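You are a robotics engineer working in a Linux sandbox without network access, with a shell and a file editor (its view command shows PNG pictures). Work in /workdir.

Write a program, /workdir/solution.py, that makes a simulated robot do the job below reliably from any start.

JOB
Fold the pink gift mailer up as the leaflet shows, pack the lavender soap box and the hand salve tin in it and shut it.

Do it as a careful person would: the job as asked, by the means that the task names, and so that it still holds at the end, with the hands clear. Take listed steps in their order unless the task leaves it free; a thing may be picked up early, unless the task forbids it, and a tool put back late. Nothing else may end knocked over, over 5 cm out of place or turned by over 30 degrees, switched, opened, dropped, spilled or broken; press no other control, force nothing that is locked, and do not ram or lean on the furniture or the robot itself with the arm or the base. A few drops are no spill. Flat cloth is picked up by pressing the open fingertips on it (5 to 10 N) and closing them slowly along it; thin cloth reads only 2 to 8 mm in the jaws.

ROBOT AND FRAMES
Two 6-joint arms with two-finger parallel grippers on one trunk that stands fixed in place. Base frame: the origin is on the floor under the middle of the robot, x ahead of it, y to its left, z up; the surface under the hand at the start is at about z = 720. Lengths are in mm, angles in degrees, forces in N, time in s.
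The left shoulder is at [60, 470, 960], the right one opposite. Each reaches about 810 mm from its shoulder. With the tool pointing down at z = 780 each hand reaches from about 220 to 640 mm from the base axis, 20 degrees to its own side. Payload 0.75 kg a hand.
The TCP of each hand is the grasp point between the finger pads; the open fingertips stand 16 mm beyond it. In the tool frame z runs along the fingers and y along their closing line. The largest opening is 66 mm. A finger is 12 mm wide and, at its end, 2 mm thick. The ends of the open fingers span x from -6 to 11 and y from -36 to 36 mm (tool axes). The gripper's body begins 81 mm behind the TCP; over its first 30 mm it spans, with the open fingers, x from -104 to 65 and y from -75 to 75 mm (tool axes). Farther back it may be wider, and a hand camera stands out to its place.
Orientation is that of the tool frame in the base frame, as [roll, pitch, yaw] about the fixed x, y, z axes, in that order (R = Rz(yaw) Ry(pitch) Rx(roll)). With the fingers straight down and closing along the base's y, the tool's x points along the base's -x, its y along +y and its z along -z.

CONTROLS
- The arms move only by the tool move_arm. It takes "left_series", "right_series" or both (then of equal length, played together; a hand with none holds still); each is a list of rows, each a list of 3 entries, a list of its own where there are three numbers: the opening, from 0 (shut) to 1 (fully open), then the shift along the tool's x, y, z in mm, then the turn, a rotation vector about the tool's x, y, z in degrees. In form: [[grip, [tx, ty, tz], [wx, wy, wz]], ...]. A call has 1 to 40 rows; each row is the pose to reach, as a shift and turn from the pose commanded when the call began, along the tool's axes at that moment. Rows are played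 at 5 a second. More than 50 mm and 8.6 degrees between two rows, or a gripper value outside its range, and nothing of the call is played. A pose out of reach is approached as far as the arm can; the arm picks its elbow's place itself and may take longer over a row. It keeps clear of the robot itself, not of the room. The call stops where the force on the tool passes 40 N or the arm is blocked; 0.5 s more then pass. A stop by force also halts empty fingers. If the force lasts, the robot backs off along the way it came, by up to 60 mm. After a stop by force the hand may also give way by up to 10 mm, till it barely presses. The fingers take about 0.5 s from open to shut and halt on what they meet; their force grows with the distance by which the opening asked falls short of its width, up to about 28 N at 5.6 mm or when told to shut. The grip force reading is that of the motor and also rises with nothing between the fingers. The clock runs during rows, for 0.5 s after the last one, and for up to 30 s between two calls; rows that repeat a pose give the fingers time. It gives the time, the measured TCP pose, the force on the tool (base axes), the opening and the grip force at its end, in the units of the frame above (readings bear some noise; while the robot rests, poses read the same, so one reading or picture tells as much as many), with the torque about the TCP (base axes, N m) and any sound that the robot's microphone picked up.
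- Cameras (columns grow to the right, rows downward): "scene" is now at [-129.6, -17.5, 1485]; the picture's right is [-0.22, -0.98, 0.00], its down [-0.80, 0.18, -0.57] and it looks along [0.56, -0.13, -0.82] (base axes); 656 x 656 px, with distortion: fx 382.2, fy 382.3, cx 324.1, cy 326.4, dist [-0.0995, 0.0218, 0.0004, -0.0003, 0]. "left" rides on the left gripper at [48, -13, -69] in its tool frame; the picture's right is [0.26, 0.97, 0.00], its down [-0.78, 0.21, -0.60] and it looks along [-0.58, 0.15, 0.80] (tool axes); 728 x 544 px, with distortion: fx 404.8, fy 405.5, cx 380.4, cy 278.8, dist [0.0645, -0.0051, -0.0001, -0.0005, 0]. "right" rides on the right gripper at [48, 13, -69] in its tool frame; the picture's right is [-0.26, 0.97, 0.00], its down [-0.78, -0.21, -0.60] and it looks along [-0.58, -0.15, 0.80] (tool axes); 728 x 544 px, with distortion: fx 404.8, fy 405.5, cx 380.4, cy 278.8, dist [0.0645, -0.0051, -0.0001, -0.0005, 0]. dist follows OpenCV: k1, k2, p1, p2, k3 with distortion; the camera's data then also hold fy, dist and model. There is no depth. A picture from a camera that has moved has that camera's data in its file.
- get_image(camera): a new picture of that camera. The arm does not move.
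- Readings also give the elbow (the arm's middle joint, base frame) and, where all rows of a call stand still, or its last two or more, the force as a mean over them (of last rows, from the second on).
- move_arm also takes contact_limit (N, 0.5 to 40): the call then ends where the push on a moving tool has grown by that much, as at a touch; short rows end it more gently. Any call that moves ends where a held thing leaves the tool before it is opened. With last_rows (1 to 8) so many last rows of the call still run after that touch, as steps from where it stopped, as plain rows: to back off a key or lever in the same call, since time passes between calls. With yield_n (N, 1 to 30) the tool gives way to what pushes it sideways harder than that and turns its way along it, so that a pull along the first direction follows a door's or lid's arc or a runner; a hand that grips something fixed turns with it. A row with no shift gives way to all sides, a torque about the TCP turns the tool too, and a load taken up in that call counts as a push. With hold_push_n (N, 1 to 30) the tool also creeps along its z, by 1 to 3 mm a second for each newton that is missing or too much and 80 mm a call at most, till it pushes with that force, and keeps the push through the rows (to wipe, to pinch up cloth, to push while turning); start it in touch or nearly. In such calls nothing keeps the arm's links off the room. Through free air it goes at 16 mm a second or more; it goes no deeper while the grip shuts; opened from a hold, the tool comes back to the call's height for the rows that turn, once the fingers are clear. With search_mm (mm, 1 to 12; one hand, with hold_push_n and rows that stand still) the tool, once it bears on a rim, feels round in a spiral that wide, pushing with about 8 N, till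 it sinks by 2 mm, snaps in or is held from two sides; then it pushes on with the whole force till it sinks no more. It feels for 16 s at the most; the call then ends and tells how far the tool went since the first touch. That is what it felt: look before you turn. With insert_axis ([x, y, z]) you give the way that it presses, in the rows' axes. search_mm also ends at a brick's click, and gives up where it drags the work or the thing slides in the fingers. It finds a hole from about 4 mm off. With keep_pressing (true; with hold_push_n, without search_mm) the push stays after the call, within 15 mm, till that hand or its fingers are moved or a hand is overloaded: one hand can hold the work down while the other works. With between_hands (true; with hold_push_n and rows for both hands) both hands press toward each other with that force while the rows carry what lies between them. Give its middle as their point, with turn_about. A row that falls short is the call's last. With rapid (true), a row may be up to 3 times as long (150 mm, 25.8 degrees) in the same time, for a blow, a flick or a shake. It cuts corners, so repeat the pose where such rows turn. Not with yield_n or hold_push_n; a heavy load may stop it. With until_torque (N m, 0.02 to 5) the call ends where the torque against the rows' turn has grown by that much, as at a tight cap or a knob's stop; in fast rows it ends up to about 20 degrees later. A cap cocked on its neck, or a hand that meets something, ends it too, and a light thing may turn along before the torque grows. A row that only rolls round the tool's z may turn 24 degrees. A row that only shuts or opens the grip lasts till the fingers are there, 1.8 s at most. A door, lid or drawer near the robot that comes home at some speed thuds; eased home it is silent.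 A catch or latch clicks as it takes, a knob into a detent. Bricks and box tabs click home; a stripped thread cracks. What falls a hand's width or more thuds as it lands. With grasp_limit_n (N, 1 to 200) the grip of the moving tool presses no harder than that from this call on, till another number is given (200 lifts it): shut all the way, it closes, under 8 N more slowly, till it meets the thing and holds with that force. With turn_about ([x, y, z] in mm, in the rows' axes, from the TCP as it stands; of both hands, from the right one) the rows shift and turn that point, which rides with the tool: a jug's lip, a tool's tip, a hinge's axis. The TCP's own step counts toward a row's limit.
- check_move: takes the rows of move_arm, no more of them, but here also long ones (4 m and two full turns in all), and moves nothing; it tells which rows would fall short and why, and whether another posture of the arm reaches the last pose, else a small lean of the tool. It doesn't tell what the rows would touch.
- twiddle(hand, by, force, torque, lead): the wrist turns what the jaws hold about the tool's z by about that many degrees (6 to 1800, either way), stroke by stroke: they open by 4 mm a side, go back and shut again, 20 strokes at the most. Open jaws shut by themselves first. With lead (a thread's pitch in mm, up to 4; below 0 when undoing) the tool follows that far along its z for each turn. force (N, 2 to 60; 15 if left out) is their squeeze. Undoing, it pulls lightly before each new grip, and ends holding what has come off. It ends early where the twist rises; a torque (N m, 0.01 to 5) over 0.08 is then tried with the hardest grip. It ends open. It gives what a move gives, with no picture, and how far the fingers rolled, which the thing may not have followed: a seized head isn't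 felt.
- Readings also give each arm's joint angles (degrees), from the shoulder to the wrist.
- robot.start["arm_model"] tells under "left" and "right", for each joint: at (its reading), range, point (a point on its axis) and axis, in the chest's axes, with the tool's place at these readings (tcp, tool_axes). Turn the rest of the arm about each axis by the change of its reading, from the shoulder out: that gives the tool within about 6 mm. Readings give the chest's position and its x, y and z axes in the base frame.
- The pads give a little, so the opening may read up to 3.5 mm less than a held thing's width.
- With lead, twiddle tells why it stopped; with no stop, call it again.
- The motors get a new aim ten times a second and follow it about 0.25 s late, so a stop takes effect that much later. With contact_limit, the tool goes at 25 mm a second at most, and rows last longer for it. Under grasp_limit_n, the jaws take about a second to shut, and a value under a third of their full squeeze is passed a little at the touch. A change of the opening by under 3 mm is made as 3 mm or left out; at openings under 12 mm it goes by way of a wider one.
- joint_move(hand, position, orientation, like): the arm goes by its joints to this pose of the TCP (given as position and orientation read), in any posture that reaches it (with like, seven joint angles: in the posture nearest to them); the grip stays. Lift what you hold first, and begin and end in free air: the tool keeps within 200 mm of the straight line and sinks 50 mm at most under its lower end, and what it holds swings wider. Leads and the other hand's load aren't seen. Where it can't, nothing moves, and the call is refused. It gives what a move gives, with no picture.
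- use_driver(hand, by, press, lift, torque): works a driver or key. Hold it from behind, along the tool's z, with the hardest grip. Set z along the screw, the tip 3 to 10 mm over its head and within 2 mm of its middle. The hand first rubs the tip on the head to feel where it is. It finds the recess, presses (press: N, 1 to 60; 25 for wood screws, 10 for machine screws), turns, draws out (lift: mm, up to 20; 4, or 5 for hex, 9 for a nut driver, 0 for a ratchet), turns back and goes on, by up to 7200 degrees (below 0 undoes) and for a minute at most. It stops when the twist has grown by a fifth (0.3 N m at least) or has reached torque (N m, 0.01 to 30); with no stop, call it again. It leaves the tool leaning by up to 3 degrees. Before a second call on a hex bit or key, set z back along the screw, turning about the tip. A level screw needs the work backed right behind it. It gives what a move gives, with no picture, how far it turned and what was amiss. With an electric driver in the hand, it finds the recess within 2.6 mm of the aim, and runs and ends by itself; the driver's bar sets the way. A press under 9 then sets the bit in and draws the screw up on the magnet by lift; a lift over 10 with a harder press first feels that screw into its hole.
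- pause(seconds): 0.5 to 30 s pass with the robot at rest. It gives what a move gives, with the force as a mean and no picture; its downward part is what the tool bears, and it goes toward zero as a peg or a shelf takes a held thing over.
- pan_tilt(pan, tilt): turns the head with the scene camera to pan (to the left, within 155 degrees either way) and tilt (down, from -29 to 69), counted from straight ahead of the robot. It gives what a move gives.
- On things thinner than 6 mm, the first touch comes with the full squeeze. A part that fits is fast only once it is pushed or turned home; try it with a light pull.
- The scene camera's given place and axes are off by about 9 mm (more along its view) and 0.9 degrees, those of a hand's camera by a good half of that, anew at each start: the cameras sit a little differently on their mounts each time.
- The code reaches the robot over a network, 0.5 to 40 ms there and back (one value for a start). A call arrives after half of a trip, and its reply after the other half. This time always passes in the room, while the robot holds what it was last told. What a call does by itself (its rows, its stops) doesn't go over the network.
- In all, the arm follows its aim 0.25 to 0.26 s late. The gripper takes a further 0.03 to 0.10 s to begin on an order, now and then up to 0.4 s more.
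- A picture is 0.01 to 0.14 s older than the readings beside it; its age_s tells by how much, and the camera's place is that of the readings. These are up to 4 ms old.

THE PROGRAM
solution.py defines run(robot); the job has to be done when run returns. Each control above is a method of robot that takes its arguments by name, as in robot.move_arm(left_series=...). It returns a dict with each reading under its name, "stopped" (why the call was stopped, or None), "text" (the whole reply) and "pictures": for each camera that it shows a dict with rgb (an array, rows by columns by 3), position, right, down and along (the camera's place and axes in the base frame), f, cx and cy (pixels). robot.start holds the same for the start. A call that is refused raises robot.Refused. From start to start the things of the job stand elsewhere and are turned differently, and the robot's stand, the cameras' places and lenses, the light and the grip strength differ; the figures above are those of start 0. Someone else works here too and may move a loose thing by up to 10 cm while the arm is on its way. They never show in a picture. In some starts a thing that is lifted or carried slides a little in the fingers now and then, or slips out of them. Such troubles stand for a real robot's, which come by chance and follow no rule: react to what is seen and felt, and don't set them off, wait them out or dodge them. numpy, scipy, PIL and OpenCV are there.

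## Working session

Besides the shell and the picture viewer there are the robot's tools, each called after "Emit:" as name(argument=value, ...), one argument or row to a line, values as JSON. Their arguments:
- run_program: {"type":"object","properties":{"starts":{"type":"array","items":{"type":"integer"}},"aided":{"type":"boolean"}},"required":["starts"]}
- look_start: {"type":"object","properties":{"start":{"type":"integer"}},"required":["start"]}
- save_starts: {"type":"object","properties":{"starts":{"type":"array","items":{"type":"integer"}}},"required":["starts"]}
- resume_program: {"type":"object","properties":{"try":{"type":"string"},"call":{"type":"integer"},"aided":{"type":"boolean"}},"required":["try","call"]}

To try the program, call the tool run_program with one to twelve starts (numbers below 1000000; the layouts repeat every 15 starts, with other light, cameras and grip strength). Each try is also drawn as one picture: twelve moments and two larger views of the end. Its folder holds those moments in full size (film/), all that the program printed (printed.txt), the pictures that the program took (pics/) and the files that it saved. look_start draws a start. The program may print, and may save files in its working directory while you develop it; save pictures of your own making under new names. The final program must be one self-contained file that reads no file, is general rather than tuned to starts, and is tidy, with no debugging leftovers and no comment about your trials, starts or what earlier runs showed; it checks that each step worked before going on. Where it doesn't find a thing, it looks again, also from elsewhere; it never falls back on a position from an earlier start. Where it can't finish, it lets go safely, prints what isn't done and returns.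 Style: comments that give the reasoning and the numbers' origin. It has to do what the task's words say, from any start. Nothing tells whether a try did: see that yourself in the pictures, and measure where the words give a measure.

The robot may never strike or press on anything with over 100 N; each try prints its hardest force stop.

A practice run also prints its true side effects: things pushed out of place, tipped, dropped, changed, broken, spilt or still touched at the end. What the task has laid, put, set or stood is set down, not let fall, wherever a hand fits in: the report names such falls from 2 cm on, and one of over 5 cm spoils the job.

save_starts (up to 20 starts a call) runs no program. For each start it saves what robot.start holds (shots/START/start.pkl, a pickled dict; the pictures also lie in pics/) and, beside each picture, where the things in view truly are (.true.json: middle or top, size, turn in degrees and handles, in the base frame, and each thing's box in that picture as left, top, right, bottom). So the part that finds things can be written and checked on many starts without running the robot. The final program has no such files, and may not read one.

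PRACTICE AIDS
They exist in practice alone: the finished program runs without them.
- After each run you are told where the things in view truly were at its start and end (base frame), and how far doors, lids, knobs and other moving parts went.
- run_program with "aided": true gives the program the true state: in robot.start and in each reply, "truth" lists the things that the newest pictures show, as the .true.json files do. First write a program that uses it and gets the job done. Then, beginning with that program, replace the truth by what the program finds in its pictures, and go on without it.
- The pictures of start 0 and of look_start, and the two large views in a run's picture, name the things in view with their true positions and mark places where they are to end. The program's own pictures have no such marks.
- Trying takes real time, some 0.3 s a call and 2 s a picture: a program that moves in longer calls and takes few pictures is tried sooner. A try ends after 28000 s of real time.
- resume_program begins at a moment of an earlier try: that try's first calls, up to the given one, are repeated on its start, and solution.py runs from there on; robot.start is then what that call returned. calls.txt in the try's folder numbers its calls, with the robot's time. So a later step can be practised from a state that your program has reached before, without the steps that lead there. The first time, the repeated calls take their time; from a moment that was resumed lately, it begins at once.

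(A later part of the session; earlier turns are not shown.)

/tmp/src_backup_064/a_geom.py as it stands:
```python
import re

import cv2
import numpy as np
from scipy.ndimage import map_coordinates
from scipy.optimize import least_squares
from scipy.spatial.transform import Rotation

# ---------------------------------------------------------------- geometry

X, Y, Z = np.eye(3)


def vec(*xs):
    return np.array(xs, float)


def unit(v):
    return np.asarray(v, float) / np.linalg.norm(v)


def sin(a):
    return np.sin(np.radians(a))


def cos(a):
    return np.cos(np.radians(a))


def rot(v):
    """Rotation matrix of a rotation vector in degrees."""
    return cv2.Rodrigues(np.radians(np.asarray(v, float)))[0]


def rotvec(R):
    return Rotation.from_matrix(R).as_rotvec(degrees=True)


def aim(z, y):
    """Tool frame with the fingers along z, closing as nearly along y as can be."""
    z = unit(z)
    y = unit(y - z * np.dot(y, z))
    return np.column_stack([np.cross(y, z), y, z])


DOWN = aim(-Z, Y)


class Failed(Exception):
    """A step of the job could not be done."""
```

```bash
cd /workdir && cat src/a_geom.py src/b_arm.py
```

```text
import re
from collections import namedtuple
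from contextlib import suppress

import cv2
import numpy as np
from scipy.ndimage import map_coordinates
from scipy.optimize import least_squares
from scipy.spatial.transform import Rotation

# ---------------------------------------------------------------- geometry

X, Y, Z = np.eye(3)


def vec(*xs):
    return np.array(xs, float)


def unit(v):
    return np.asarray(v, float) / np.linalg.norm(v)


def sin(a):
    return np.sin(np.radians(a))


def cos(a):
    return np.cos(np.radians(a))


def rot(v):
    """Rotation matrix of a rotation vector in degrees."""
    return cv2.Rodrigues(np.radians(np.asarray(v, float)))[0]


def rotvec(R):
    return Rotation.from_matrix(R).as_rotvec(degrees=True)


def aim(z, y):
    """Tool frame with the fingers along z, closing as nearly along y as can be."""
    z = unit(z)
    y = unit(y - z * np.dot(y, z))
    return np.column_stack([np.cross(y, z), y, z])


DOWN = aim(-Z, Y)


class Failed(Exception):
    """A step of the job could not be done."""


def check(holds, otherwise):
    if not holds:
        raise Failed(otherwise)


# ---------------------------------------------------------------- the arms

# Link lengths and joint ranges are those of robot.start["arm_model"].
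UPPER = vec(60, 0, 300)
FOREARM = 300.0
HAND = 199.8
# The ranges are cut by 1.5 degrees for the friction's lead, and the elbow's short of the stretched arm.
LOW, HIGH = vec(-173.5, -102.5, 20, -173.5, -103.5, -173.5), vec(173.5, 68.5, 176.5, 173.5, 124.5, 173.5)
FLANGE = np.array([[0, 0, 1], [0, 1, 0], [-1, 0, 0]], float)
# Friction leaves each joint this far (degrees) behind its aim, whichever way it last moved: so much
# when it bears nothing, and so much more for each N m.
BAND = vec(0.27, 0.1, 0.09, 0.22, 0.13, 0.42)
BAND_LOADED = vec(0, 0.097, 0.155, 0.15, 0.18, 0)
# Degrees by which each joint sags for each N m of the arm's own weight.
SAG = vec(0, 0.165, 0.155, 0.6, 0.6, 0)
# Degrees by which each joint gives for each N m that a push on the fingers puts on it.
GIVE = vec(1.2, 0.24, 0.26, 1.5, 1.3, 1.5)
OPENING = 66.0
# Middle of the fingers' ends in the tool frame.
TIP = vec(2.5, 0, 16)


class Arm:
    """Kinematics of one arm, with the errors of its readings that calibration finds."""

    def __init__(self, name, reading):
        self.name = name
        self.side = 1.0 if name == "left" else -1.0
        self.shoulder = vec(60, 470 * self.side, 960)
        self.home = vec(330, 300 * self.side, 930)
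        # Errors: joint zeros (6), shift (3) and lean (2) of the stand, shift and turn of the camera (6).
        self.errors = np.zeros(17)
        self.grip = 1.0
        self.way = np.zeros(6)
        self.push = np.zeros(3)
        self.bearing = np.zeros(3)
        self.read(reading)
        self.command = self.nominal(self.q)
        self.goal = self.pose()
        picture = reading["pictures"][name]
        p, R = self.command
        self.mount = R.T @ (picture["position"] - p), R.T @ axes_of(picture)

    def read(self, reading):
        # The pose is given more finely than the joint angles, so they are worked back from it.
        near = np.array(reading[self.name + "_joint angles"], float)[[0, 1, 3, 4, 5, 6]]
        R = Rotation.from_euler("xyz", reading[self.name + "_orientation"], degrees=True).as_matrix()
        q = self.solve(np.array(reading[self.name + "_position"], float), R, near)
        self.q = near if q is None else q
        self.width = reading[self.name + "_gripper_width"]
        self.force = np.array(reading[self.name + "_wrist_force"], float)

    def nominal(self, q):
        s = self.side
        upper = rot(-s * q[0] * Z) @ rot(q[1] * Y)
        fore = upper @ rot((q[2] - 90) * Y)
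        hand = fore @ rot(-s * q[3] * X) @ rot(q[4] * Y) @ rot(-s * q[5] * X)
        return self.shoulder + upper @ UPPER + fore[:, 0] * FOREARM + hand[:, 0] * HAND, hand @ FLANGE

    def solve(self, p, R, near):
        """Joint angles for a pose as read (elbow up), or None where it is out of reach.

        near: joint angles to keep close to, or the sign that the wrist's bend shall have."""
        s = self.side
        d = p - HAND * R[:, 2] - self.shoulder
        far, upper = np.linalg.norm(d), np.linalg.norm(UPPER)
        if far >= upper + FOREARM:
            return None
        crook = np.degrees(np.arctan2(UPPER[0], UPPER[2]))
        at_shoulder = np.degrees(np.arccos((upper**2 + far**2 - FOREARM**2) / (2 * upper * far)))
        at_elbow = np.degrees(np.arccos((upper**2 + FOREARM**2 - far**2) / (2 * upper * FOREARM)))
        q0 = -s * np.degrees(np.arctan2(d[1], d[0]))
        q1 = 90 - np.degrees(np.arcsin(d[2] / far)) - at_shoulder - crook
        q2 = 180 + crook - at_elbow
        M = (rot(-s * q0 * Z) @ rot((q1 + q2 - 90) * Y)).T @ R @ FLANGE.T
        a, b, c = np.degrees([np.arctan2(M[1, 0], -M[2, 0]), np.arccos(np.clip(M[0, 0], -1, 1)),
                              np.arctan2(M[0, 1], M[0, 2])])
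        both = [vec(q0, q1, q2, -s * a, b, -s * c),
                vec(q0, q1, q2, -s * a % 360 - 180, -b, -s * c % 360 - 180)]
        if np.isscalar(near):
            return both[int(near < 0)]
        return min((near + (q - near + 180) % 360 - 180 for q in both), key=lambda q: np.abs(q - near).sum())

    def pose(self, q=None, errors=None):
        """Where the fingertips' middle truly is, and the tool's axes."""
        e = self.errors if errors is None else errors
        p, R = self.nominal((self.q if q is None else q) + e[:6])
        lean = rot([e[9], e[10], 0])
        return self.shoulder + e[6:9] + lean @ (p + R @ TIP - self.shoulder), lean @ R

    def joints(self, tip, R, near):
        """The joint readings at which the fingertips truly are at this pose, or None."""
        e = self.errors
        back = rot([e[9], e[10], 0]).T
        q = self.solve(self.shoulder + back @ (tip - R @ TIP - self.shoulder - e[6:9]), back @ R, near)
        return q - e[:6] if q is not None and (q - e[:6] > LOW).all() and (q - e[:6] < HIGH).all() else None

    def joints_or_lean(self, tip, R, near):
        """As joints; at the edge of its reach the hand may lean by up to 8 degrees to get the fingertips there."""
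        q = self.joints(tip, R, near)
        if q is not None:
            return q

        def misses(q):
            p, A = self.pose(q)
            return np.r_[p - tip, rotvec(A @ R.T) / 8]

        for start in self.solve(tip - R @ TIP, R, near), self.q if np.isscalar(near) else near:
            if start is not None:
                fit = least_squares(misses, np.clip(start, LOW, HIGH), bounds=(LOW, HIGH), max_nfev=30)
                if np.linalg.norm(fit.fun) < 1:
                    return fit.x
        raise Failed(f"the {self.name} hand cannot reach {np.round(tip)}")

    def goal_joints(self):
        with suppress(Failed):
            return self.joints_or_lean(*self.goal, self.q)
        return self.q

    def camera(self, q=None, errors=None):
        e = self.errors if errors is None else errors
        tip, R = self.pose(q, e)
        return tip + R @ (self.mount[0] + e[11:14] - TIP), R @ rot(e[14:17]) @ self.mount[1]

    def torques(self, q, push):
        """Torques on the joints (N m): from the arm's weight, and from a force that pushes the fingertips."""
        s = self.side
        upper = rot(-s * q[0] * Z) @ rot(q[1] * Y)
        fore = upper @ rot((q[2] - 90) * Y)
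        p, R = self.nominal(q)
        elbow, wrist = self.shoulder + upper @ UPPER, p - HAND * R[:, 2]
        pivots = np.array([self.shoulder, self.shoulder, elbow, wrist, wrist, wrist])
        axes = np.array([-s * Z, upper[:, 1], upper[:, 1], -s * fore[:, 0], (fore @ rot(-s * q[3] * X))[:, 1],
                         -s * R[:, 2]])

        def of(force, at, joints):
            return 1e-3 * (np.cross(at - pivots, force) * axes).sum(1) * (np.arange(6) < joints)

        # Masses of the maker's links: upper arm, forearm, wrist and gripper.
        weight = (of(-7.75 * Z, 0.3 * self.shoulder + 0.7 * elbow, 2) + of(-7.16 * Z, 0.37 * elbow + 0.63 * wrist, 3)
                  + of(-1.13 * Z, wrist + 45 * R[:, 2], 5) + of(-5.89 * Z, p + R @ vec(-12, 0, -100), 6))
        return weight, of(push, p + R @ (TIP + self.bearing), 6)

    def lead(self, q, force):
        """How far the aim must lie from q for the arm to come to rest at q, pressing with this force."""
        weight, push = self.torques(q, -force)
        return self.way * (BAND + BAND_LOADED * np.abs(weight + push)) - SAG * weight - GIVE * push

    def row(self, q, grip):
        p0, R0 = self.command
        p, R = self.nominal(q)
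        return [float(np.clip(grip, 0, 1)), (R0.T @ (p - p0)).tolist(), rotvec(R0.T @ R).tolist()]

    def aims(self, path):
        """Joint aims for a path of true poses, each led by the friction band."""
        near, out = self.goal_joints(), []
        for tip, R, grip, force in path:
            q = self.joints_or_lean(tip, R, near)
            # The lead changes sides over 0.25 degrees of travel, so that a joint that stands is left alone.
            self.way = np.clip(self.way + (q - near) / 0.125, -1, 1)
            out.append((q + self.lead(q, force), grip))
            near = q
        return out


def between(a, b, n):
    """n poses on the straight way from pose a to pose b, b being the last."""
    turn = rotvec(a[1].T @ b[1])
    return [(a[0] + (b[0] - a[0]) * k / n, a[1] @ rot(turn * k / n)) for k in range(1, n + 1)]


def rows_for(a, b, step, turn):
    return max(1, int(np.ceil(max(np.linalg.norm(b[0] - a[0]) / step,
                                  np.linalg.norm(rotvec(a[1].T @ b[1])) / turn))))


class Hands:
    """Moves both arms along paths of true fingertip poses."""

    def __init__(self, robot):
        self.robot = robot
        self.left, self.right = self.arms = Arm("left", robot.start), Arm("right", robot.start)
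        self.reply, self.clicks = robot.start, 0
        for arm in self.arms:
            self.set_joints(arm, arm.q)

    def ask(self, control, **arguments):
        try:
            reply = getattr(self.robot, control)(**arguments)
        except self.robot.Refused as why:
            raise Failed(f"{control} was refused: {why}") from None
        self.clicks += sum(line.count("click") for line in reply["text"].splitlines() if line.startswith("heard"))
        return reply

    def call(self, control, **arguments):
        self.reply = self.ask(control, **arguments)
        for arm in self.arms:
            arm.read(self.reply)

    def set_joints(self, arm, q):
        """Joint move: it can bend the wrist the other way, and it fixes the commanded pose, which is never told."""
        p, R = arm.nominal(q)
        self.call("joint_move", hand=arm.name, position=p.tolist(), like=np.insert(q, 2, 0).tolist(),
                  orientation=Rotation.from_matrix(R).as_euler("xyz", degrees=True).tolist())
        arm.aimed, arm.command = q, (p, R)

    def send(self, aims, **options):
        """Plays joint aims (with the grip) for one or both arms; steps too long for a row are split."""
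        last = {arm: arm.aimed for arm in aims}
        rows = {arm: [] for arm in aims}
        for k in range(max(len(a) for a in aims.values())):
            now = {arm: a[min(k, len(a) - 1)] for arm, a in aims.items()}
            # No joint turns by over 12 degrees a row, or the hand would stray from its path.
            n = max(max(rows_for(arm.nominal(last[arm]), arm.nominal(q), 47, 8.2), int(np.abs(q - last[arm]).max() / 12) + 1)
                    for arm, (q, _) in now.items())
            for arm, (q, grip) in now.items():
                rows[arm] += [(last[arm] + (q - last[arm]) * i / n, grip) for i in range(1, n + 1)]
                last[arm] = q
        done = 0
        while done < len(rows[arm]):
            series = {arm.name + "_series": [arm.row(*r) for r in a[done:done + 40]] for arm, a in rows.items()}
            self.call("move_arm", **series, **options)
            why = self.reply["stopped"]
            row = re.search(r"row (\d+)", why or "")
            done = min(done + (int(row[1]) if row else 40), len(rows[arm]))
            short = [arm for arm in aims if f"{arm.name} hand out of reach" in self.reply["text"]]
            # Card that slides out from between the fingers counts as a lost hold, but is no reason to stop.
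            failed = short or why and "left the tool" not in why
            for arm, a in rows.items():
                arm.aimed, arm.grip = a[done - 1]
                arm.command = arm.nominal(arm.aimed)
            # A stop leaves the commanded poses of both hands unknown by a centimetre or so, so they are set anew.
            for arm in self.arms if why or short else ():
                if failed:
                    self.set_joints(arm, arm.q + arm.lead(arm.q, np.zeros(3)))
                    arm.goal, arm.push = arm.pose(), np.zeros(3)
                else:
                    self.set_joints(arm, arm.aimed)
            if failed:
                raise Failed("a move was stopped: " + (why or "out of reach"))

    def play(self, paths, **options):
        """paths: for each arm a list of (tip, axes, grip), one a row."""
        aims = {arm: arm.aims(path) for arm, path in paths.items()}
        for arm, path in paths.items():
            arm.goal, arm.push = path[-1][:2], path[-1][3]
        self.send(aims, **options)

    def path(self, arm, stops, step=35.0, turn=7.0):
        """Rows through stops (tip, axes, grip, force to press with); None keeps what went before."""
        out, pose, grip, push = [], arm.goal, arm.grip, arm.push
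        for stop in stops:
            tip, R, g, f = (tuple(stop) + (None,) * 4)[:4]
            to = (pose[0] if tip is None else np.asarray(tip, float), pose[1] if R is None else R)
            f = push if f is None else f * np.ones(3)
            n = max(rows_for(pose, to, step, turn), int(np.linalg.norm(f - push) / 5))
            if g is not None and abs(g - grip) > 0.05:
                n = max(n, 3)
            grip = grip if g is None else g
            out += [(p, A, grip, push + (f - push) * (k + 1) / n) for k, (p, A) in enumerate(between(pose, to, n))]
            pose, push = to, f
        return out

    def go(self, arm, *stops, step=35.0, turn=7.0, **options):
        self.play({arm: self.path(arm, stops, step, turn)}, **options)

    def both(self, left, right, step=35.0, turn=7.0):
        self.play({arm: self.path(arm, stops, step, turn) for arm, stops in zip(self.arms, (left, right))})

    def by_joints(self, arm, end, grip):
        """Rows that turn each joint evenly, and so never leave the joints' ranges."""
        start = arm.goal_joints()
        n = int(np.abs(end - start).max() / 7) + 1
        return [(*arm.pose(start + (end - start) * k / n), grip, np.zeros(3)) for k in range(1, n + 1)]

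    def swing(self, arm, tip, R, grip):
        return self.by_joints(arm, arm.joints_or_lean(tip, R, np.sign(arm.q[4])), grip)

    def reach(self, arm, tip, R, grip, off):
        """Rows that swing the hand to tip + off, then go straight on to tip."""
        rows = self.swing(arm, tip + off, R, grip)
        straight = between(rows[-1], (tip, R), rows_for(rows[-1], (tip, R), 25, 7))
        return rows + [(p, A, grip, np.zeros(3)) for p, A in straight]

    def bend_wrist(self, arm, sign):
        """Bends the wrist the way that sign tells, high up at the arm's home; rows cannot take it through straight."""
        if np.sign(arm.q[4]) != sign:
            q = np.r_[arm.joints(arm.home, DOWN, 1)[:3], 0, -15 * sign, 0]
            self.play({arm: self.by_joints(arm, q, arm.grip)})
            q[4] *= -1
            self.set_joints(arm, q)
            arm.goal = arm.pose(q)

    def let_go(self, arm, *stops):
        """Ends a press, lifts off and goes on through stops."""
        self.go(arm, (None, None, None, 0), (arm.goal[0] + 10 * Z,), *stops)

    def go_home(self, *arms):
        """Takes hands out to the sides, clear of the mailer and of the scene camera's view of it."""
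        for arm in arms:
            self.bend_wrist(arm, 1)
        self.play({arm: self.swing(arm, arm.home, DOWN, 1.0) for arm in arms})

    def withdraw(self):
        """Lets go of whatever the hands touch, wherever a step broke off, and takes them home."""
        for arm in self.arms:
            arm.bearing = np.zeros(3)
            tip, R = arm.goal = arm.pose()
            # Sprung card would carry the box along on half open fingers, so they open as far as the table lets them.
            room = 2 * (tip[2] - TABLE) / max(abs(R[2, 1]), 0.05)
            stops = [(tip, R, min(max(room, arm.width + 8), OPENING) / OPENING, 0), (tip - 40 * R[:, 2] + 15 * Z,),
                     (tip - 40 * R[:, 2] + 70 * Z,), (tip - 40 * R[:, 2] + vec(0, 110 * arm.side, 80),)]
            for stop in stops if abs(tip[1]) < 280 or tip[2] < 850 else ():
                # A stop that is out of reach is left out; the others still lead away from the work.
                with suppress(Failed):
                    self.go(arm, stop, grasp_limit_n=200)
        self.go_home(*self.arms)
```

```bash
cd /workdir && cat src/e_job.py src/h_run.py src/d_calib.py
```

```text
# Head directions (pan, tilt): the first has the work place and the tray in the picture's middle.
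HEAD = [(-10, 57), (25, 50), (-45, 50), (0, 69)]


class Watcher(Hands):
    """Keeps track of the mailer with the cameras."""

    mailer = None
    scene_pose = None

    def look(self, arm):
        # A picture is up to 0.14 s older than the readings, and the soft arm still creeps when a call ends.
        self.call("pause", seconds=1)
        return View(self.ask("get_image", camera=arm.name)["pictures"][arm.name], arm.camera())

    def scene(self):
        return View(self.ask("get_image", camera="scene")["pictures"]["scene"], self.scene_pose, thin=3)

    def look_at(self, arm, target, attitudes):
        """A picture of target by a hand's camera, in the first of these attitudes that is in reach, or None."""
        for R in attitudes:
            for distance in (230, 260, 290):
                tip = viewpoint(arm, target, R, distance)
                if tip[2] > 790 and clear_of_deck(tip, R) and arm.joints(tip, R, 1) is not None:
                    self.play({arm: self.swing(arm, tip, R, 1.0)})
                    return self.look(arm)
        return None

    def seek_blank(self):
        """The flat blank as the scene camera sees it before it is calibrated, and that view."""
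        self.scene_pose = None
        for pan, tilt in HEAD:
            self.call("pan_tilt", pan=pan, tilt=tilt)
            view = self.scene()
            blank = find_blank(view)
            if blank is not None:
                blank, agreement = fit_mailer(view, blank, {})
                # The camera's own error, not yet known, makes up to half of the outline miss by a pixel.
                if agreement > 0.3:
                    return blank, view
        raise Failed("the flat mailer is not to be seen")

    def calibrate(self):
        """Finds the errors of both arms and of the scene camera, with the flat blank as the target."""
        self.go_home(*self.arms)
        self.mailer = before = self.seek_blank()[0]
        survey = []
        for arm in self.arms:
            for angles in SURVEY:
                view = self.look_at(arm, before.at(0, 20), [attitude(arm, *angles)])
                if view is not None:
                    survey.append((arm, arm.q, view))
            self.go_home(arm)
        after, scene = self.seek_blank()
        check(np.abs(after.place - before.place).max() < 2, "the mailer was moved during calibration")
        # Pictures that cannot be matched at first often can once the larger errors are known.
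        for _ in range(2):
            shots = []
            for arm, q, view in survey:
                view.pose = arm.camera(q)
                pose = locate_camera(view, self.mailer)
                shots += [(arm, q, pose)] if pose else []
            check(shots, "the hands' cameras did not find the mailer")
            self.mailer, misses = fit_errors(self.arms, shots, self.mailer)
        D("calibrated", len(survey), len(shots), misses.round(1), self.left.errors.round(1), self.right.errors.round(1))
        for arm in self.arms:
            agreeing = sum(shot[0] is arm and miss < 2 for shot, miss in zip(shots, misses))
            check(agreeing >= 4, f"the {arm.name} camera saw too little of the mailer")
        carry_camera(scene, after, self.mailer)
        check(fit_camera(scene, self.mailer, (4, 3, 2, 2)), "the scene camera could not be calibrated")
        self.scene_pose = scene.pose

    def expect(self, folds):
        self.mailer = self.mailer.folded(folds)

    def update(self, doubts=None):
        """Finds the mailer anew and gives its folds. doubts: panels, each with the angles that it may be at.

        Panels that move together are named together. Where they are hidden, the first choice is taken."""
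        doubts = doubts or {}
        view = self.scene()
        # The hands shift it by a centimetre or so; someone else may have moved it by ten.
        for span, turn in (15, 5), (120, 40):
            m = search(view, self.mailer, span, turn)
            for names, choices in doubts.items():
                m = likeliest(view, m, [dict(zip(names.split(", "), np.atleast_1d(angles))) for angles in choices])
            # The back wall carries the tall lid, so its angle shows well in every picture.
            measured = dict.fromkeys(", ".join(("back", *doubts)).split(", "), 6.0)
            fitted, agreement = fit_mailer(view, search(view, m, 12, 4, 4), dict.fromkeys(CREASES, 2.0) | measured)
            D(f"   see {fitted.place} {agreement:.2f}", {name: round(fitted.folds[name]) for name in measured}, V(self, fitted))
            if agreement > 0.6:
                self.mailer = Mailer(*fitted.place, m.folds | {name: fitted.folds[name] for name in measured})
                return self.mailer.folds
        raise Failed("the mailer is not to be seen as it should be")


# ---------------------------------------------------------------- the job


def steps_of(job):
    """The leaflet's steps, with the packing put in while the box is still wide open."""
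    left, right = job.arms
    return [("finding the mailer", job.calibrate),
            ("the back wall", job.raise_back),
            ("the front wall", job.raise_front),
            ("the right ears", job.fold_ears, right),
            ("the left ears", job.fold_ears, left),
            ("the right wall", job.roll_side, right),
            ("the left wall", job.roll_side, left),
            ("packing the soap", job.pack, SOAP),
            ("packing the tin", job.pack, TIN),
            ("the right wing", job.fold_wing, right),
            ("the left wing", job.fold_wing, left),
            ("shutting the lid", job.shut)]


def attempt(job, step, *arguments):
    """Runs a step up to four times; each begins by looking how things stand. Gives the last trouble, or None."""
    for _ in range(4):
        try:
            return step(*arguments)
        except Failed as why:
            trouble = why
            F(job, why)
        with suppress(Failed):
            job.withdraw()
    return trouble


def run(robot):
    job = Packer(robot)
    steps = steps_of(job)
    for k, (_, *step) in enumerate(steps):
        trouble = attempt(job, *step)
        if trouble:
            print(f"Stopped because {trouble}. Not done: {', '.join(name for name, *_ in steps[k:])}.")
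            return
    with suppress(Failed):
        job.go_home(*job.arms)
    print("The mailer is folded, packed and shut.")
# ---------------------------------------------------------------- calibration

# How large each of an arm's errors is likely to be (degrees and mm), in the order of Arm.errors.
ERROR_SIZES = vec(1, 1, 1, 2.5, 1.5, 1.5, 4, 4, 3, 0.3, 0.3, 3.5, 3.5, 3.5, 0.35, 0.35, 0.35)
# Hand attitudes from which the blank is viewed: lean toward the other arm, lean toward the robot,
# roll. They spread over the attitudes that the job uses, so that every joint's error shows.
SURVEY = [(20, 20, 0), (10, 25, -55), (45, 15, -30), (50, -10, 30), (40, 25, 70), (20, -10, 130), (-5, 0, 90),
          (0, 5, 30)]
# Corners of the gripper's rail, cameras and wrist, in the tool frame.
BODY = np.array([(x, y, z) for x in (-37, 33) for y in (-77, 77) for z in (-77, -103)]
                + [(67, y, z) for y in (-25, 25) for z in (-72, -97)]
                + [(x, y, z) for x, z in ((-120, -120), (-96, -93), (-75, -142)) for y in (-32, 32)]
                + [(x, y, -200) for x in (-40, 40) for y in (-30, 30)], float)
# The deck that carries the arms ends at x = 160 and z = 822; the robot keeps 13 mm more away from it.
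DECK_X, DECK_Z = 180.0, 840.0


def attitude(arm, inward, back, roll):
    return rot(-arm.side * inward * X) @ rot(back * Y) @ rot(-arm.side * roll * Z) @ DOWN


def clear_of_deck(tip, R):
    points = tip + (BODY - TIP) @ R.T
    return not ((points[:, 0] < DECK_X + 5) & (points[:, 2] < DECK_Z + 10)).any()


def viewpoint(arm, target, R, distance):
    """Fingertip place from which the hand's camera sees target in its picture's free upper middle."""
    ray = R @ arm.mount[1] @ unit([0, -0.15, 1])
    return target - distance * ray - R @ (arm.mount[0] - TIP)


def fit_errors(arms, shots, mailer):
    """Fits the arms' errors and the blank's place to shots: (arm, joints, camera pose in the mailer's frame)."""
    def unpack(x):
        return dict(zip(arms, x[3:].reshape(-1, 17))), Mailer(*x[:3])

    def misses(x):
        errors, m = unpack(x)
        out = []
        for arm, q, (C, R) in shots:
            tip, (c, A) = arm.pose(q, errors[arm])[0], arm.camera(q, errors[arm])
            turn = m.R @ R @ A.T
            # The miss is taken at the fingertips, where it matters; a picture is good to 0.3 mm and 0.08 degrees.
            out += [(m.at(*C) + turn @ (tip - c) - tip) / 0.3, rotvec(turn) / 0.08]
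        return np.concatenate(out + [e / ERROR_SIZES for e in errors.values()])

    start = np.concatenate([[mailer.x, mailer.y, mailer.yaw]] + [arm.errors for arm in arms])
    fit = least_squares(misses, start, loss="soft_l1", f_scale=3.0, x_scale="jac", max_nfev=30)
    errors, mailer = unpack(fit.x)
    for arm in arms:
        q = arm.goal_joints()
        arm.errors = errors[arm]
        arm.goal = arm.pose(q)
    return mailer, 0.3 * np.linalg.norm(fit.fun[:6 * len(shots)].reshape(-1, 6)[:, :3], axis=1)
```

```bash
cd /workdir && sed -n 1,250p src/f_fold.py
```

```text
# ---------------------------------------------------------------- folding the walls

# Places (x, y, yaw) of the mailer at which the wrists reach what they have to: to start the back ear,
# to roll the back wall over, for the other walls, and to pack. At yaw -90 the lid points away from the robot.
NEAR = (297.0, 18.0, -90.0)
MIDDLE = (352.0, 10.0, -95.0)
WORK = (402.0, 15.0, -90.0)
PACK = (385.0, -15.0, -90.0)
ANY_ANGLE = range(0, 101, 10)
# How a side flap's outer wall, top and inner wall rest: flat, once stood up, once rolled over, and done.
SIDE_FOLDS = [(0, 0, 0), (45, 10, 12), (51, 45, 58), (90, 90, 90)]


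def spring(angle, length):
    """Torque (N mm) of a crease of this length while it is folded to this angle; it yields from 12 degrees on."""
    return 0.0138 * length * min(angle, 12 + 0.44 * (angle - 12))


def sink(R, grip):
    """How far the lowest corner of the fingers' ends lies below their middle."""
    return 6 * abs(R[2, 0]) + (grip * OPENING / 2 + 2) * abs(R[2, 1])


class Folder(Watcher):
    """Folds the walls. A crease springs back to about 0.56 of what it was folded past 12 degrees, so each is overfolded."""

    def other(self, arm):
        return self.left if arm is self.right else self.right

    def tool(self, toward_wrist, closing, camera):
        """Tool frame from directions in the mailer's frame; the camera comes on the side given."""
        m = self.mailer
        R = aim(-m.way(*toward_wrist), m.way(*closing))
        return R if R[:, 0] @ m.way(*camera) > 0 else R @ rot(180 * Z)

    def lies_at(self, place, shift, turn):
        off = self.mailer.place - place
        return np.hypot(*off[:2]) < shift and abs(off[2]) < turn

    def press(self, arm, u, v, R, grip=0.0, force=17.0, above=60, w=CARD):
        """Holds the mailer down with the fingertips at (u, v); left to itself it slides at under 1 N."""
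        spot = self.mailer.at(u, v, w + sink(R, grip))
        self.play({arm: self.reach(arm, spot + 6 * Z, R, grip, above * Z)})
        self.go(arm, (spot,), (None, None, None, -6 * Z), step=3)
        tip, A = arm.pose()
        if grip:
            # Both fingertips are to bear alike, so a slant of the line between them is taken out.
            R = rot(np.degrees(A[2, 1]) * unit(np.cross(Z, A[:, 1]))) @ R
        self.go(arm, (vec(*spot[:2], tip[2]), R, None, -force * Z), step=3)
        D(f"   press {arm.name} h {tip[2] - spot[2]:.1f} slant {66 * A[2, 1]:.1f} F {arm.force}")

    def hold_flap(self, arm):
        """Holds the mailer by the flat side wall on this hand's side; open fingers keep it from turning."""
        s = -arm.side
        self.press(arm, 153 * s, 0, self.tool((0.68 * s, 0, 0.73), (0, 1, 0), (s, 0, -1)), 1.0, 18)

    def leave_flap(self, arm):
        self.let_go(arm, (arm.goal[0] + self.mailer.way(-arm.side, 0, 1) * 90,))

    def drag(self, place):
        """Slides the mailer under the fingertips of both hands, which press on its flat side walls."""
        m = self.mailer
        spots = {arm: vec(-135 * arm.side, -8, CARD) for arm in self.arms}
        # Near the robot the hands lean forward, so that their bodies stay clear of the deck.
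        tools = {arm: attitude(arm, 25, np.interp(m.at(*spots[arm])[0], (220, 330), (30, 5)), 0) for arm in self.arms}
        for arm in self.arms:
            spots[arm][2] += sink(tools[arm], 0)
        self.play({arm: self.reach(arm, m.at(*spots[arm]) + 6 * Z, tools[arm], 0.0, vec(0, 50 * arm.side, 60))
                   for arm in self.arms})
        self.both(*[[(m.at(*spots[arm]),), (None, None, None, -10 * Z)] for arm in self.arms], step=3)
        # The fingertips slip by about a tenth of the way, and the table holds back with 3.5 N at each.
        way = 1.1 * (place - m.place)
        count = int(max(np.hypot(*way[:2]), 2.4 * abs(way[2])) / 2.5) + 1
        places = [m.moved(m.place + way * k / count) for k in range(count + 1)]
        self.play({arm: [(b.at(*spot), tools[arm], 0.0, -10 * Z + 3.5 * unit(b.at(*spot) - a.at(*spot)))
                         for a, b in zip(places, places[1:])] for arm, spot in spots.items()})
        self.both(*[[(arm.pose()[0], None, None, -10 * Z), (None, None, None, 0), (arm.pose()[0] + 10 * Z,),
                     (arm.pose()[0] + vec(0, 100 * arm.side, 70),)] for arm in self.arms])
        self.mailer = m.moved(place)

    def bring(self, place):
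        for _ in range(4):
            if self.lies_at(place, 8, 3.5):
                return
            self.drag(place)
            self.update()
        check(self.lies_at(place, 8, 3.5), "the mailer could not be slid to its place")

    def nail(self, out, lean, camera, opening=OPENING, aside=(0, 0)):
        """Tool frame that leans out over an edge, and the way from the outer fingertip to the tips' middle."""
        o = vec(*out, 0)
        R = self.tool(o * sin(lean) + Z * cos(lean) + vec(*aside, 0), o * cos(lean) - Z * sin(lean), camera)
        return R, -np.sign(R[:, 1] @ self.mailer.way(*o)) * R[:, 1] * opening / 2

    def nip(self, arm, edge, out, camera, tilt, aside=(0, 0)):
        """Starts a flat panel's crease, since no finger gets under card that lies on the table.

        One fingertip stands just behind the crease, the other squeezes the cut edge, and the hand tips back
        on the first. The edge then stays some 8 mm off the table."""
        m = self.mailer
        o = m.way(*out, 0)
        heel, slant = m.at(*edge, CARD + 6 * np.hypot(*aside)) - OPENING * o, 0.0

        def at(lean, off=0.0, up=0.0):
            R, nail = self.nail(out, lean - slant, camera, aside=aside)
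            return heel - nail + off * o + up * Z, R

        def touch(finger, *stop):
            """The height at which a fingertip is read while it bears on what lies under it."""
            arm.bearing = finger
            self.go(arm, at(*stop), (None, None, None, -6 * Z), (), step=3)
            tip, R = arm.pose()
            self.go(arm, (arm.goal[0] + 2 * Z, None, None, 0))
            return (tip + R @ finger)[2]

        self.play({arm: self.reach(arm, *at(0, 5, 8), 1.0, 50 * Z)})
        # The outer fingertip has to hang within a millimetre of the table, so both are measured by touch.
        inner = at(0)[1].T @ (heel - at(0)[0])
        on_card, on_table = touch(inner, -1, 5), touch(-inner, 5.5, 5, 3.6)
        D(f"   nip heel {on_card - heel[2]:.1f} slant {np.degrees((on_table + CARD - on_card) / OPENING):.1f}")
        heel[2], slant = on_card, np.degrees((on_table + CARD - on_card) / OPENING)
        # At 4.5 degrees the outer fingertip hangs 5.2 mm below the inner one, which so clears the card.
        self.go(arm, at(4.5, 5, 2.5), (*at(4.5, -1, 2.5), None, -1.5 * o), (), step=3)
        arm.bearing = inner
        self.go(arm, at(2.3, -1), (None, None, None, -15 * Z - 0.5 * o), step=3)
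        # 6.5 N carry the edge up by friction, and are far from buckling the card.
        self.go(arm, (None, None, 0.0), (), (), at(1.6, -1), (), (), grasp_limit_n=6.5)
        T(self, "nipped", arm)
        self.go(arm, *[at(a, -1) for a in (1, 0.3, -0.5, -2, -4, *np.arange(-8, -tilt, -6), -tilt)])
        T(self, "tilted", arm)
        held = arm.width
        self.call("pause", seconds=3)
        self.go(arm, (None, None, 1.0), (None, None, None, 0), at(-tilt, 5, 8), at(0, 7, 25), grasp_limit_n=200)
        arm.bearing = np.zeros(3)
        # With the panel between them the fingers stay over 55 mm apart.
        check(held > 55, "the fingers slid over the card's edge")

    def ear_grasp(self, wall, under=0.0, back=0.0, ear=None):
        """Pose that holds the right back ear while the back wall is folded so far.

        The ear is bent in at first, to keep the hand off the table, and out at last, for the same reason.
        At first the hand is also rolled ahead by 11 degrees, which keeps the wrist inside its range."""
        ear = np.interp(wall, (12, 100, 155), (50, 0, -55)) if ear is None else ear
        R, t = self.mailer.folded({"back": wall, "right back ear": ear}).frame("right back ear")
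        d = vec(cos(30), sin(30), 0)
        return t + R @ (vec(112, 90, CARD / 2 + under) + back * d), aim(-R @ d, R @ Z) @ rot(np.interp(wall, (12, 50), (-11, 0)) * Z)

    def start_back_ear(self):
        arm, other = self.right, self.left
        self.bring(NEAR)
        self.hold_flap(other)
        self.update()
        self.nip(arm, (144.9, 86), (1, 0), (0, -1, 0), 30, (0, -0.12))
        self.go(arm, (arm.goal[0] + vec(0, -60, 60),))
        self.leave_flap(other)
        check(self.update({"right back ear": ANY_ANGLE})["right back ear"] > 9, "the back ear still lies flat")

    def take_low_ear(self):
        """Gets hold of the right back ear; the long lid makes the flat back wall too heavy to start by its edge."""
        arm, other = self.right, self.left
        self.bring(MIDDLE)
        mark(self, "moved")
        self.press(other, -20, 40, self.tool((-0.6, -0.1, 0.8), (0, 1, 0), (-1, 0, -1)))
        self.update()
        m, R = self.mailer, self.ear_grasp(12)[1]
        # With the fingers half open, the lower one runs along the table and under the ear's edge.
        low = m.at(112, 90, 3.5) + np.sign(R[2, 1]) * R[:, 1] * OPENING / 4
        d = m.way(cos(15), sin(15), 0)
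        start = low + 45 * d
        self.bend_wrist(arm, -1)
        self.play({arm: self.reach(arm, start + 5 * Z, R, 0.5, vec(0, -30, 100))})
        self.go(arm, (start,), (start - 15 * d, None, None, -2 * d), (start - 22 * d + 4 * Z,), step=4)
        T(self, "under", arm, expect={"right back ear": 20})
        self.go(arm, (low + 5 * Z, None, None, 0), step=6)
        self.go(arm, (self.ear_grasp(4, 8)[0], None, 0.3), (*self.ear_grasp(12), 0.0), (), step=4)
        T(self, "pinched", arm, other, expect={"right back ear": 50, "back": 12})
        self.let_go(other, (other.goal[0] + m.way(-0.5, 0, 1) * 40,))
        self.hold_flap(other)
        return 12

    def take_raised_ear(self):
        """Gets hold of the right back ear where the back wall is already part of the way up."""
        arm = self.right
        self.bring(MIDDLE)
        self.hold_flap(self.left)
        folds = self.update({"back": ANY_ANGLE, "right back ear": ANY_ANGLE})
        wall, ear = folds["back"], folds["right back ear"]
        tip, R = self.ear_grasp(wall, 0, 60, ear)
        self.bend_wrist(arm, -1)
        self.play({arm: self.reach(arm, tip, R, 0.6, vec(-30, -60, 100))})
        self.go(arm, self.ear_grasp(wall, ear=ear), (None, None, 0.0), ())
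        return wall

    def raise_back(self):
        arm, other = self.right, self.left
        folds = self.update({"back": ANY_ANGLE, "right back ear": ANY_ANGLE})
        wall, ear = folds["back"], folds["right back ear"]
        if wall > 74:
            return
        if wall < 15 and ear < 9:
            self.start_back_ear()
        wall = self.take_low_ear() if wall < 15 and ear < 40 else self.take_raised_ear()
        check(arm.width > 1, "the fingers missed the back ear")
        self.go(arm, *[self.ear_grasp(a) for a in (*np.arange(wall + 8, 145, 10), 150)], step=8)
        T(self, "rolled", arm, expect={"back": 150, "right back ear": -48})
        # The ears' roots bear on the floor from 136 degrees on. Pressed on to 143, the wall comes to rest at 84.
        self.go(arm, (None, None, None, -18 * Z), ())
        T(self, "pressed", arm, expect={"back": 150, "right back ear": -48})
        self.call("pause", seconds=12)
        self.go(arm, (None, None, None, 0), *[self.ear_grasp(a) for a in range(140, 99, -10)],
                self.ear_grasp(86, ear=5), step=10)
        self.go(arm, (None, None, 0.5), self.ear_grasp(86, 0, 60, 5), (self.ear_grasp(86, 0, 60, 5)[0] + vec(0, -60, 100),))
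        self.go_home(arm)
        self.leave_flap(other)
        self.expect({"back": 85, "right back ear": -5, "left back ear": -10})
        check(self.update({"back": ANY_ANGLE})["back"] > 74, "the back wall does not stand")

    def front_push(self, angle, edge_push=0.0):
        """The stop at which the outer finger's flat inside bears on the front wall, folded to this angle."""
        m = self.mailer
        o = m.way(0, -1, 0)
        lean, opening = np.interp(angle, (90, 150), (12, 25)), np.interp(angle, (60, 100), (OPENING, 32))
        R, nail = self.nail((0, -1), lean, (-1, 0, 0), opening)
        ray, normal = o * cos(angle) + Z * sin(angle), Z * cos(angle) - o * sin(angle)
        # The fingertip reaches this far past the wall's edge, so that the edge cannot slip off it.
        depth = np.interp(angle, (9, 45, 75), (7.5, 8, 15))
        along = o * sin(lean) + Z * cos(lean) if angle < 90 - lean else ray
        # The spot lies left of the thumb notch; it moves right as the wall rises, to stay in the wrist's range.
        edge = m.at(np.interp(angle, (15, 70), (-42, -32)), -59.1, CARD / 2) + 62.8 * ray - CARD / 2 * normal
        force = spring(angle, 180) / (62.8 - depth) * normal - edge_push * ray
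        return edge - depth * along + nail, R, opening / OPENING, force

    def raise_front(self):
        arm = self.right
        wall = self.update({"front": ANY_ANGLE})["front"]
        if wall > 70:
            return
        self.bring(WORK)
        self.hold_flap(self.left)
        self.update()
        m, o = self.mailer, self.mailer.way(0, -1, 0)
        if wall < 25:
            self.nip(arm, (55, -121.9), (0, -1), (-1, 0, 0), 32)
            R, nail = self.nail((0, -1), 12, (-1, 0, 0))
            foot = m.at(-42, -121.9, 1.5) + nail
            self.go(arm, (foot + 5 * o + 20 * Z, R), (foot + 5 * o + 10 * Z,))
            self.go(arm, (foot + 4 * o,), (foot - 2 * o, None, None, -3 * o), (), step=5)
            # Low down the finger lifts the edge by friction, so it pushes 2.5 N toward the crease.
            self.go(arm, *[self.front_push(a, np.interp(a, (20, 45), (2.5, 0))) for a in (12, 15, 20, 25, 32, 40, 48)], step=10)
            T(self, "48", arm, self.left, expect={"front": 48})
```

```bash
cd /workdir && sed -n 250,480p src/f_fold.py
```

```text
            T(self, "48", arm, self.left, expect={"front": 48})
            wall = 48
        else:
            tip, R, grip, _ = self.front_push(wall)
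            self.play({arm: self.reach(arm, tip + 12 * o, R, grip, 60 * Z)})
        self.go(arm, *[self.front_push(a) for a in (*np.arange(wall + 8, 140, 8), 143)], step=10)
        self.go(arm, (self.front_push(152)[0], None, None, -17 * Z), ())
        self.call("pause", seconds=10)
        T(self, "pressed", arm, expect={"front": 152})
        self.go(arm, *[(*self.front_push(a)[:3], 0) for a in (145, 130, 110, 90, 72)], (m.at(-30, -68, 100),), step=15)
        self.go(arm, (m.at(120, -60, 130),), (m.at(220, -30, 130),))
        self.leave_flap(self.left)
        self.expect({"front": 85, "right front ear": -10, "left front ear": -10})
        check(self.update({"front": ANY_ANGLE})["front"] > 70, "the front wall does not stand")

    def fold_ear(self, arm, wall):
        """Sweeps an ear in with the shut fingertips, low down, where the push does not tip its wall."""
        m, s, e = self.mailer, -arm.side, 1 if wall == "back" else -1
        ear = f"{arm.name} {wall} ear"

        def at(angle, r, force=1.0):
            # As it follows the ear round, the hand turns away from the wall and the lid above it.
            k = np.interp(angle, (45, 135), (0, 1))
            b = k * (28 if e > 0 else -17)
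            R = self.tool((s * cos(b), -sin(b), 1.25 - 0.25 * k), (s * sin(b), cos(b), -0.45 * k * (e > 0)), (-s, 0, 1))
            A, t = m.folded({ear: angle}).frame(ear)
            n = A[:, 2]
            tip = t + A @ vec(s * (89.75 + r), e * 77, 0) - n * (6 * abs(n @ R[:, 0]) + 2 * abs(n @ R[:, 1]))
            return vec(*tip[:2], TABLE + 14), R, 0.0, force * spring(angle, 58) / r * n

        out = m.way(s, 0, 0)
        start, R = at(0, 47)[:2]
        start = start + m.way(0, e, 0) * 32
        self.play({arm: self.reach(arm, start + 25 * out + 15 * Z, R, 0.0, 25 * Z)})
        # Folded to 155 degrees, the ear comes to rest at 80.
        self.go(arm, (start,), *[at(a, np.interp(a, (0, 45, 90, 155), (47, 43, 35, 42))) for a in (*range(0, 151, 15), 155)],
                step=12)
        T(self, ear, arm, expect={ear: 155})
        back = [at(a, r, 0) for a, r in ((135, 43), (115, 45), (95, 47), (75, 48))]
        self.go(arm, *back, (back[-1][0] + 20 * out,), (back[-1][0] + 55 * out + 20 * Z,), step=15)
        self.expect({ear: 82})

    def fold_ears(self, arm):
        walls = {f"{arm.name} {wall} ear": wall for wall in ("back", "front")}
        folds = self.update(dict.fromkeys(walls, (-10, 0, 85)))
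        self.bring(WORK)
        self.hold_flap(self.other(arm))
        for ear, wall in walls.items():
            if folds[ear] < 55:
                self.update()
                self.fold_ear(arm, wall)
        self.leave_flap(self.other(arm))
        self.go(arm, (arm.goal[0] + self.mailer.way(-arm.side, 0, 1) * 60,))
        folds = self.update(dict.fromkeys(walls, (85, 0, -10)))
        check(all(folds[ear] > 45 for ear in walls), f"the {arm.name} ears are not folded in")
        # A folded ear is seen edge on, so the picture tells its angle only roughly.
        self.expect(dict.fromkeys(walls, 82))

    def hold_wall(self, arm, place):
        """Takes hold of a finished side wall and draws the mailer to a place by it."""
        s = -arm.side
        R = self.tool((0, -sin(32), cos(32)), (1, 0, 0), (0, -1, 0))
        self.play({arm: self.reach(arm, self.mailer.at(89.8 * s, 0, 38), R, 24 / OPENING, 55 * Z)})
        self.go(arm, (None, None, 0.0), (), ())
        # Outer wall, ear and inner wall together read 8 mm.
        check(5 < arm.width < 12, f"the fingers missed the {arm.name} wall")
        self.update()
        m, to = self.mailer, self.mailer.moved(place)
        turn = to.R @ m.R.T
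        self.go(arm, (to.at(0, 0) + turn @ (arm.goal[0] - m.at(0, 0)), turn @ arm.goal[1]), (None, None, None, -5 * Z),
                step=10, turn=3)
        self.mailer = to

    def hold_left_ear(self, wall):
        """Pinches a folded ear and presses it down, which stands its wall upright."""
        arm, m = self.left, self.mailer
        # The back ear is held swung out by 20 degrees, which keeps this hand 60 mm away from the other one.
        v, swung, lean, grip = (32, 20, 48, 0.5) if wall == "back" else (-30, 0, 15, 0.7)
        R = self.tool((-sin(lean) * sin(swung), -sin(lean) * cos(swung), cos(lean)), (cos(swung), -sin(swung), 0), (0, -1, 0))
        u = -90.5 - 0.42 * swung
        self.play({arm: self.reach(arm, m.at(u, v, 48), R, grip, 55 * Z)})
        self.go(arm, (None, None, 0.0), (), (), grasp_limit_n=6)
        self.go(arm, (m.at(u, 0.7 * v, 39), None, None, -6 * Z), (), step=4)
        T(self, "ear held", arm)
        check(arm.width > 1, f"the fingers missed the left {wall} ear")

    def unhand(self, arm, *stops):
        self.go(arm, (None, None, None, 0), (None, None, 0.45), (arm.goal[0] + 70 * Z,), *stops, grasp_limit_n=200)

    def side_stop(self, arm, u, w, lean, opening=0.0, force=(0, 0)):
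        """The stop with the inner fingertip at (u, w), leaning outward; force is outward and upward."""
        s, m = -arm.side, self.mailer
        closing = vec(s * cos(lean), 0, -sin(lean))
        # Over the box the hand leans to the front as well. That keeps its body 20 mm off the lid, and keeps it
        # from pointing along the forearm, where the wrist would whirl round. The fingers stay 6 mm off the front wall.
        front = np.interp(lean, (0, 22, 38, 56), (34, 38, 36, 26)) * np.interp(u, (105, 170), (1, 0))
        up = vec(s * sin(lean), 0, cos(lean))
        R = self.tool(up * cos(front) - Y * sin(front), closing, (0, -1, 0))
        tip = m.at(*vec(s * u, 0.32 * front, w) + closing * opening / 2 + up * 6 * sin(front))
        return tip, R, opening / OPENING, m.R @ vec(s * force[0], 0, force[1])

    def curl(self, arm, angle, r, lean):
        """The stop that holds the inner wall at this angle off the outer one, r mm from their crease.

        The outer finger stays at the outer wall, so the hand's squeeze does the folding and the box stays put."""
        u, w = 86.6 - r * sin(angle) - CARD / 2 * cos(angle), 66 - r * cos(angle)
        return self.side_stop(arm, u, w, lean, (95 - u) / cos(lean))

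    def start_side(self, arm):
        """Takes a hold on the mailer with the other hand and, if the side flap still lies flat, starts it."""
        s, other, flat = -arm.side, self.other(arm), self.mailer.folds[arm.name + " outer"] < 20
        if arm is self.left:
            self.hold_wall(other, WORK)
        elif flat:
            self.bring(WORK)
            self.hold_flap(other)
        if flat:
            self.update()
            self.nip(arm, (224.1 * s, -8), (s, 0), (0, 1, 0), 30)
            self.go(arm, (arm.goal[0] + self.mailer.way(s, 0, 1) * 80,))
            self.expect({f"{arm.name} inner": 9})
        if arm is self.right:
            # Held by the far flap, the floor would lift off the table as this wall goes up.
            if flat:
                self.let_go(other, (other.goal[0] + self.mailer.way(-0.3, 0, 1) * 100, None, 0.0))
            self.press(other, -10, -14, self.tool((-0.48, -0.07, 0.87), (0, 1, 0), (1, 0, 1)), above=90)
        # Only with the wrist bent backward do the joints' ranges last for the whole roll.
        self.bend_wrist(arm, -1)
        self.play({arm: self.swing(arm, *self.side_stop(arm, 260, 150, 45)[:3])})
        self.update()

    def raise_side(self, arm):
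        """Stands the side flap up and ends astride it, with its inner wall over the ears; gives the stops that follow."""
        def at(*stop):
            return self.side_stop(arm, *stop)

        name, outside = arm.name, self.mailer.way(-arm.side, 0, 0.5) * 50
        outer, top = (self.mailer.folds[f"{name} {panel}"] for panel in ("outer", "top"))
        arc = [at(93.2 + r * cos(a), r * sin(a), 50, opening, (-1, 0.4)) for a, r, opening in
               ((20, 118, 0), (32, 113, 0), (45, 104, 0), (60, 93, 0), (75, 85, 10), (88, 82, 25)) if a > min(outer, 50) - 20]
        if outer < 20:
            self.play({arm: self.reach(arm, *at(232, 8, 37)[:3], 40 * Z)})
            self.go(arm, at(230, 2, 37), at(220, 2, 37, 0, (-2.5, 0)), at(218, 10, 40, 0, (-2.5, 0.4)),
                    at(215, 23, 45, 0, (-2, 0.4)), step=4)
            T(self, "under", arm, expect={f"{name} inner": 20, f"{name} outer": 7})
        else:
            self.play({arm: self.reach(arm, *(arc[0] if top < 30 else at(135, 88, 68, 40))[:3], outside)})
        if top < 30:
            self.go(arm, *arc, step=10)
            # Of the two creases at the top, the one that yields first takes the whole fold. It has to be the
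            # outer one, so the fingertip starts close to them, where it has more lever on that, and slides away.
            self.go(arm, at(88, 83, 52, 30, (-2, 0)), at(81, 83, 54, 36, (-2, -1)), at(74, 81, 55, 42, (-1, -1)),
                    at(68, 77, 56, 48), at(62, 72, 54, 56), step=5)
            onward = [self.curl(arm, *g) for g in ((75, 28, 48), (60, 32, 38), (45, 40, 22))]
        else:
            # Rolled over once, the inner crease is much the softer. So the outer finger rights the wall, and
            # the inner one lies flat on that crease, where its 14 N can only fold the other.
            self.go(arm, at(79, 80, 68, 40, (-2.5, 0)), at(79, 68, 68, 40, (-2.5, -5)), step=5)
            onward = [at(78, 62, 68, 42, (-2, -14)), (), (), *[self.curl(arm, *g) for g in ((55, 20, 34), (42, 32, 22))]]
        T(self, "astride", arm, expect={f"{name} inner": 40, f"{name} top": 50, f"{name} outer": 88})
        return onward

    def close_side(self, arm, onward):
        """Squeezes the inner wall against the outer one and pushes it down, so that its tabs go into their slots."""
        name = arm.name
        if len(onward) > 3:  # DEBUG
            self.go(arm, *onward[:3], step=5, turn=5); T(self, "ridge", arm); onward = onward[3:]  # DEBUG
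        self.go(arm, *onward, self.curl(arm, 32, 48, 9), self.curl(arm, 22, 50, 3), step=5, turn=5)
        T(self, "curl 22", arm, expect={f"{name} outer": 90, f"{name} inner": 83, f"{name} top": 75})
        mark(self, "curl" + name)
        self.go(arm, *[self.curl(arm, *g) for g in ((14, 46, 0), (7, 42, 0), (0, 38, 0))], step=3)
        self.go(arm, (None, None, 0.0), (), ())
        T(self, "squeezed", arm, expect={f"{name} outer": 90, f"{name} inner": 110, f"{name} top": 70})
        mark(self, "sq" + name)
        # Outer wall, ear and inner wall read 8 or 9 mm; more means that the tabs drag on the floor. Then the
        # fingers shut again while they rise, which lifts the inner wall a little.
        for _ in range(3):
            if arm.width > 11:
                self.go(arm, (self.curl(arm, 0, 41, 0)[0], None, 22 / OPENING))
                self.go(arm, (self.curl(arm, 0, 35, 0)[0], None, 0.0), (), ())
                T(self, "squeezed again", arm)
        check(6 < arm.width < 12, f"the {name} inner wall does not lie against the outer one")
        # With a light grip the fingers slide down the wall and drag the inner wall along.
        self.go(arm, (), (), (), grasp_limit_n=7)
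        self.go(arm, (None, None, None, -10 * Z), (self.curl(arm, 0, 46, 0)[0],), (), step=4)
        T(self, "slid", arm)
        # Should the wall spring open again, only wide open fingers let go of it without lifting the box.
        self.go(arm, (None, None, None, 0), (None, None, 1.0), (), (arm.goal[0] + self.mailer.way(-arm.side, 0, 4) * 80,),
                grasp_limit_n=200)

    def seat_side(self, arm):
        s, m = -arm.side, self.mailer
        # The fingers' 12 mm wide ends lie across the wall, so that they cannot slip off it.
        R = self.tool((0, -0.5, 1), (0, 1, 0), (-s, 0, 0))
        self.play({arm: self.reach(arm, m.at(88 * s, -5, 80), R, 0.0, 20 * Z)})
        self.go(arm, (m.at(88 * s, -5, 67),), (None, None, None, -15 * Z), (), (), step=5)
        T(self, "seated", arm)
        self.let_go(arm, (arm.goal[0] + 50 * Z,), (arm.goal[0] + m.way(s, 0, 0.4) * 170,))
        self.go_home(arm)

    def roll_side(self, arm):
        """Rolls a side wall over the ears till its tabs click into their slots."""
        s, other, outer = -arm.side, self.other(arm), arm.name + " outer"
        side = f"{outer}, {arm.name} top, {arm.name} inner"
        stands = self.update({side: SIDE_FOLDS})[outer] > 75
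        if not stands:
            self.start_side(arm)
            onward = self.raise_side(arm)
            self.go(other, (None, None, 0.35 * (other is self.right), 0), (other.goal[0] + 95 * Z,),
                    (self.mailer.at(-130 * s, -30, 130),))
        if arm is self.right:
            # While a wall leans out by 7 degrees or more, its ear stands too high for the side wall to go down.
            self.hold_left_ear("front")
            self.unhand(other)
            self.hold_left_ear("back")
        else:
            self.go_home(other)
        if not stands:
            self.close_side(arm, onward)
        self.seat_side(arm)
        if arm is self.right:
            self.unhand(other, (self.mailer.at(-250, -30, 150),))
        self.expect({f"{arm.name} back ear": 90, f"{arm.name} front ear": 90, "front": 87, "back": 87})
        check(self.update({side: SIDE_FOLDS[::-1]})[outer] > 75, f"the {arm.name} wall does not stand")
        check(self.clicks, f"the tabs of the {arm.name} wall did not click home")
        self.expect(dict.fromkeys(side.split(", "), 90))
        self.clicks = 0
```

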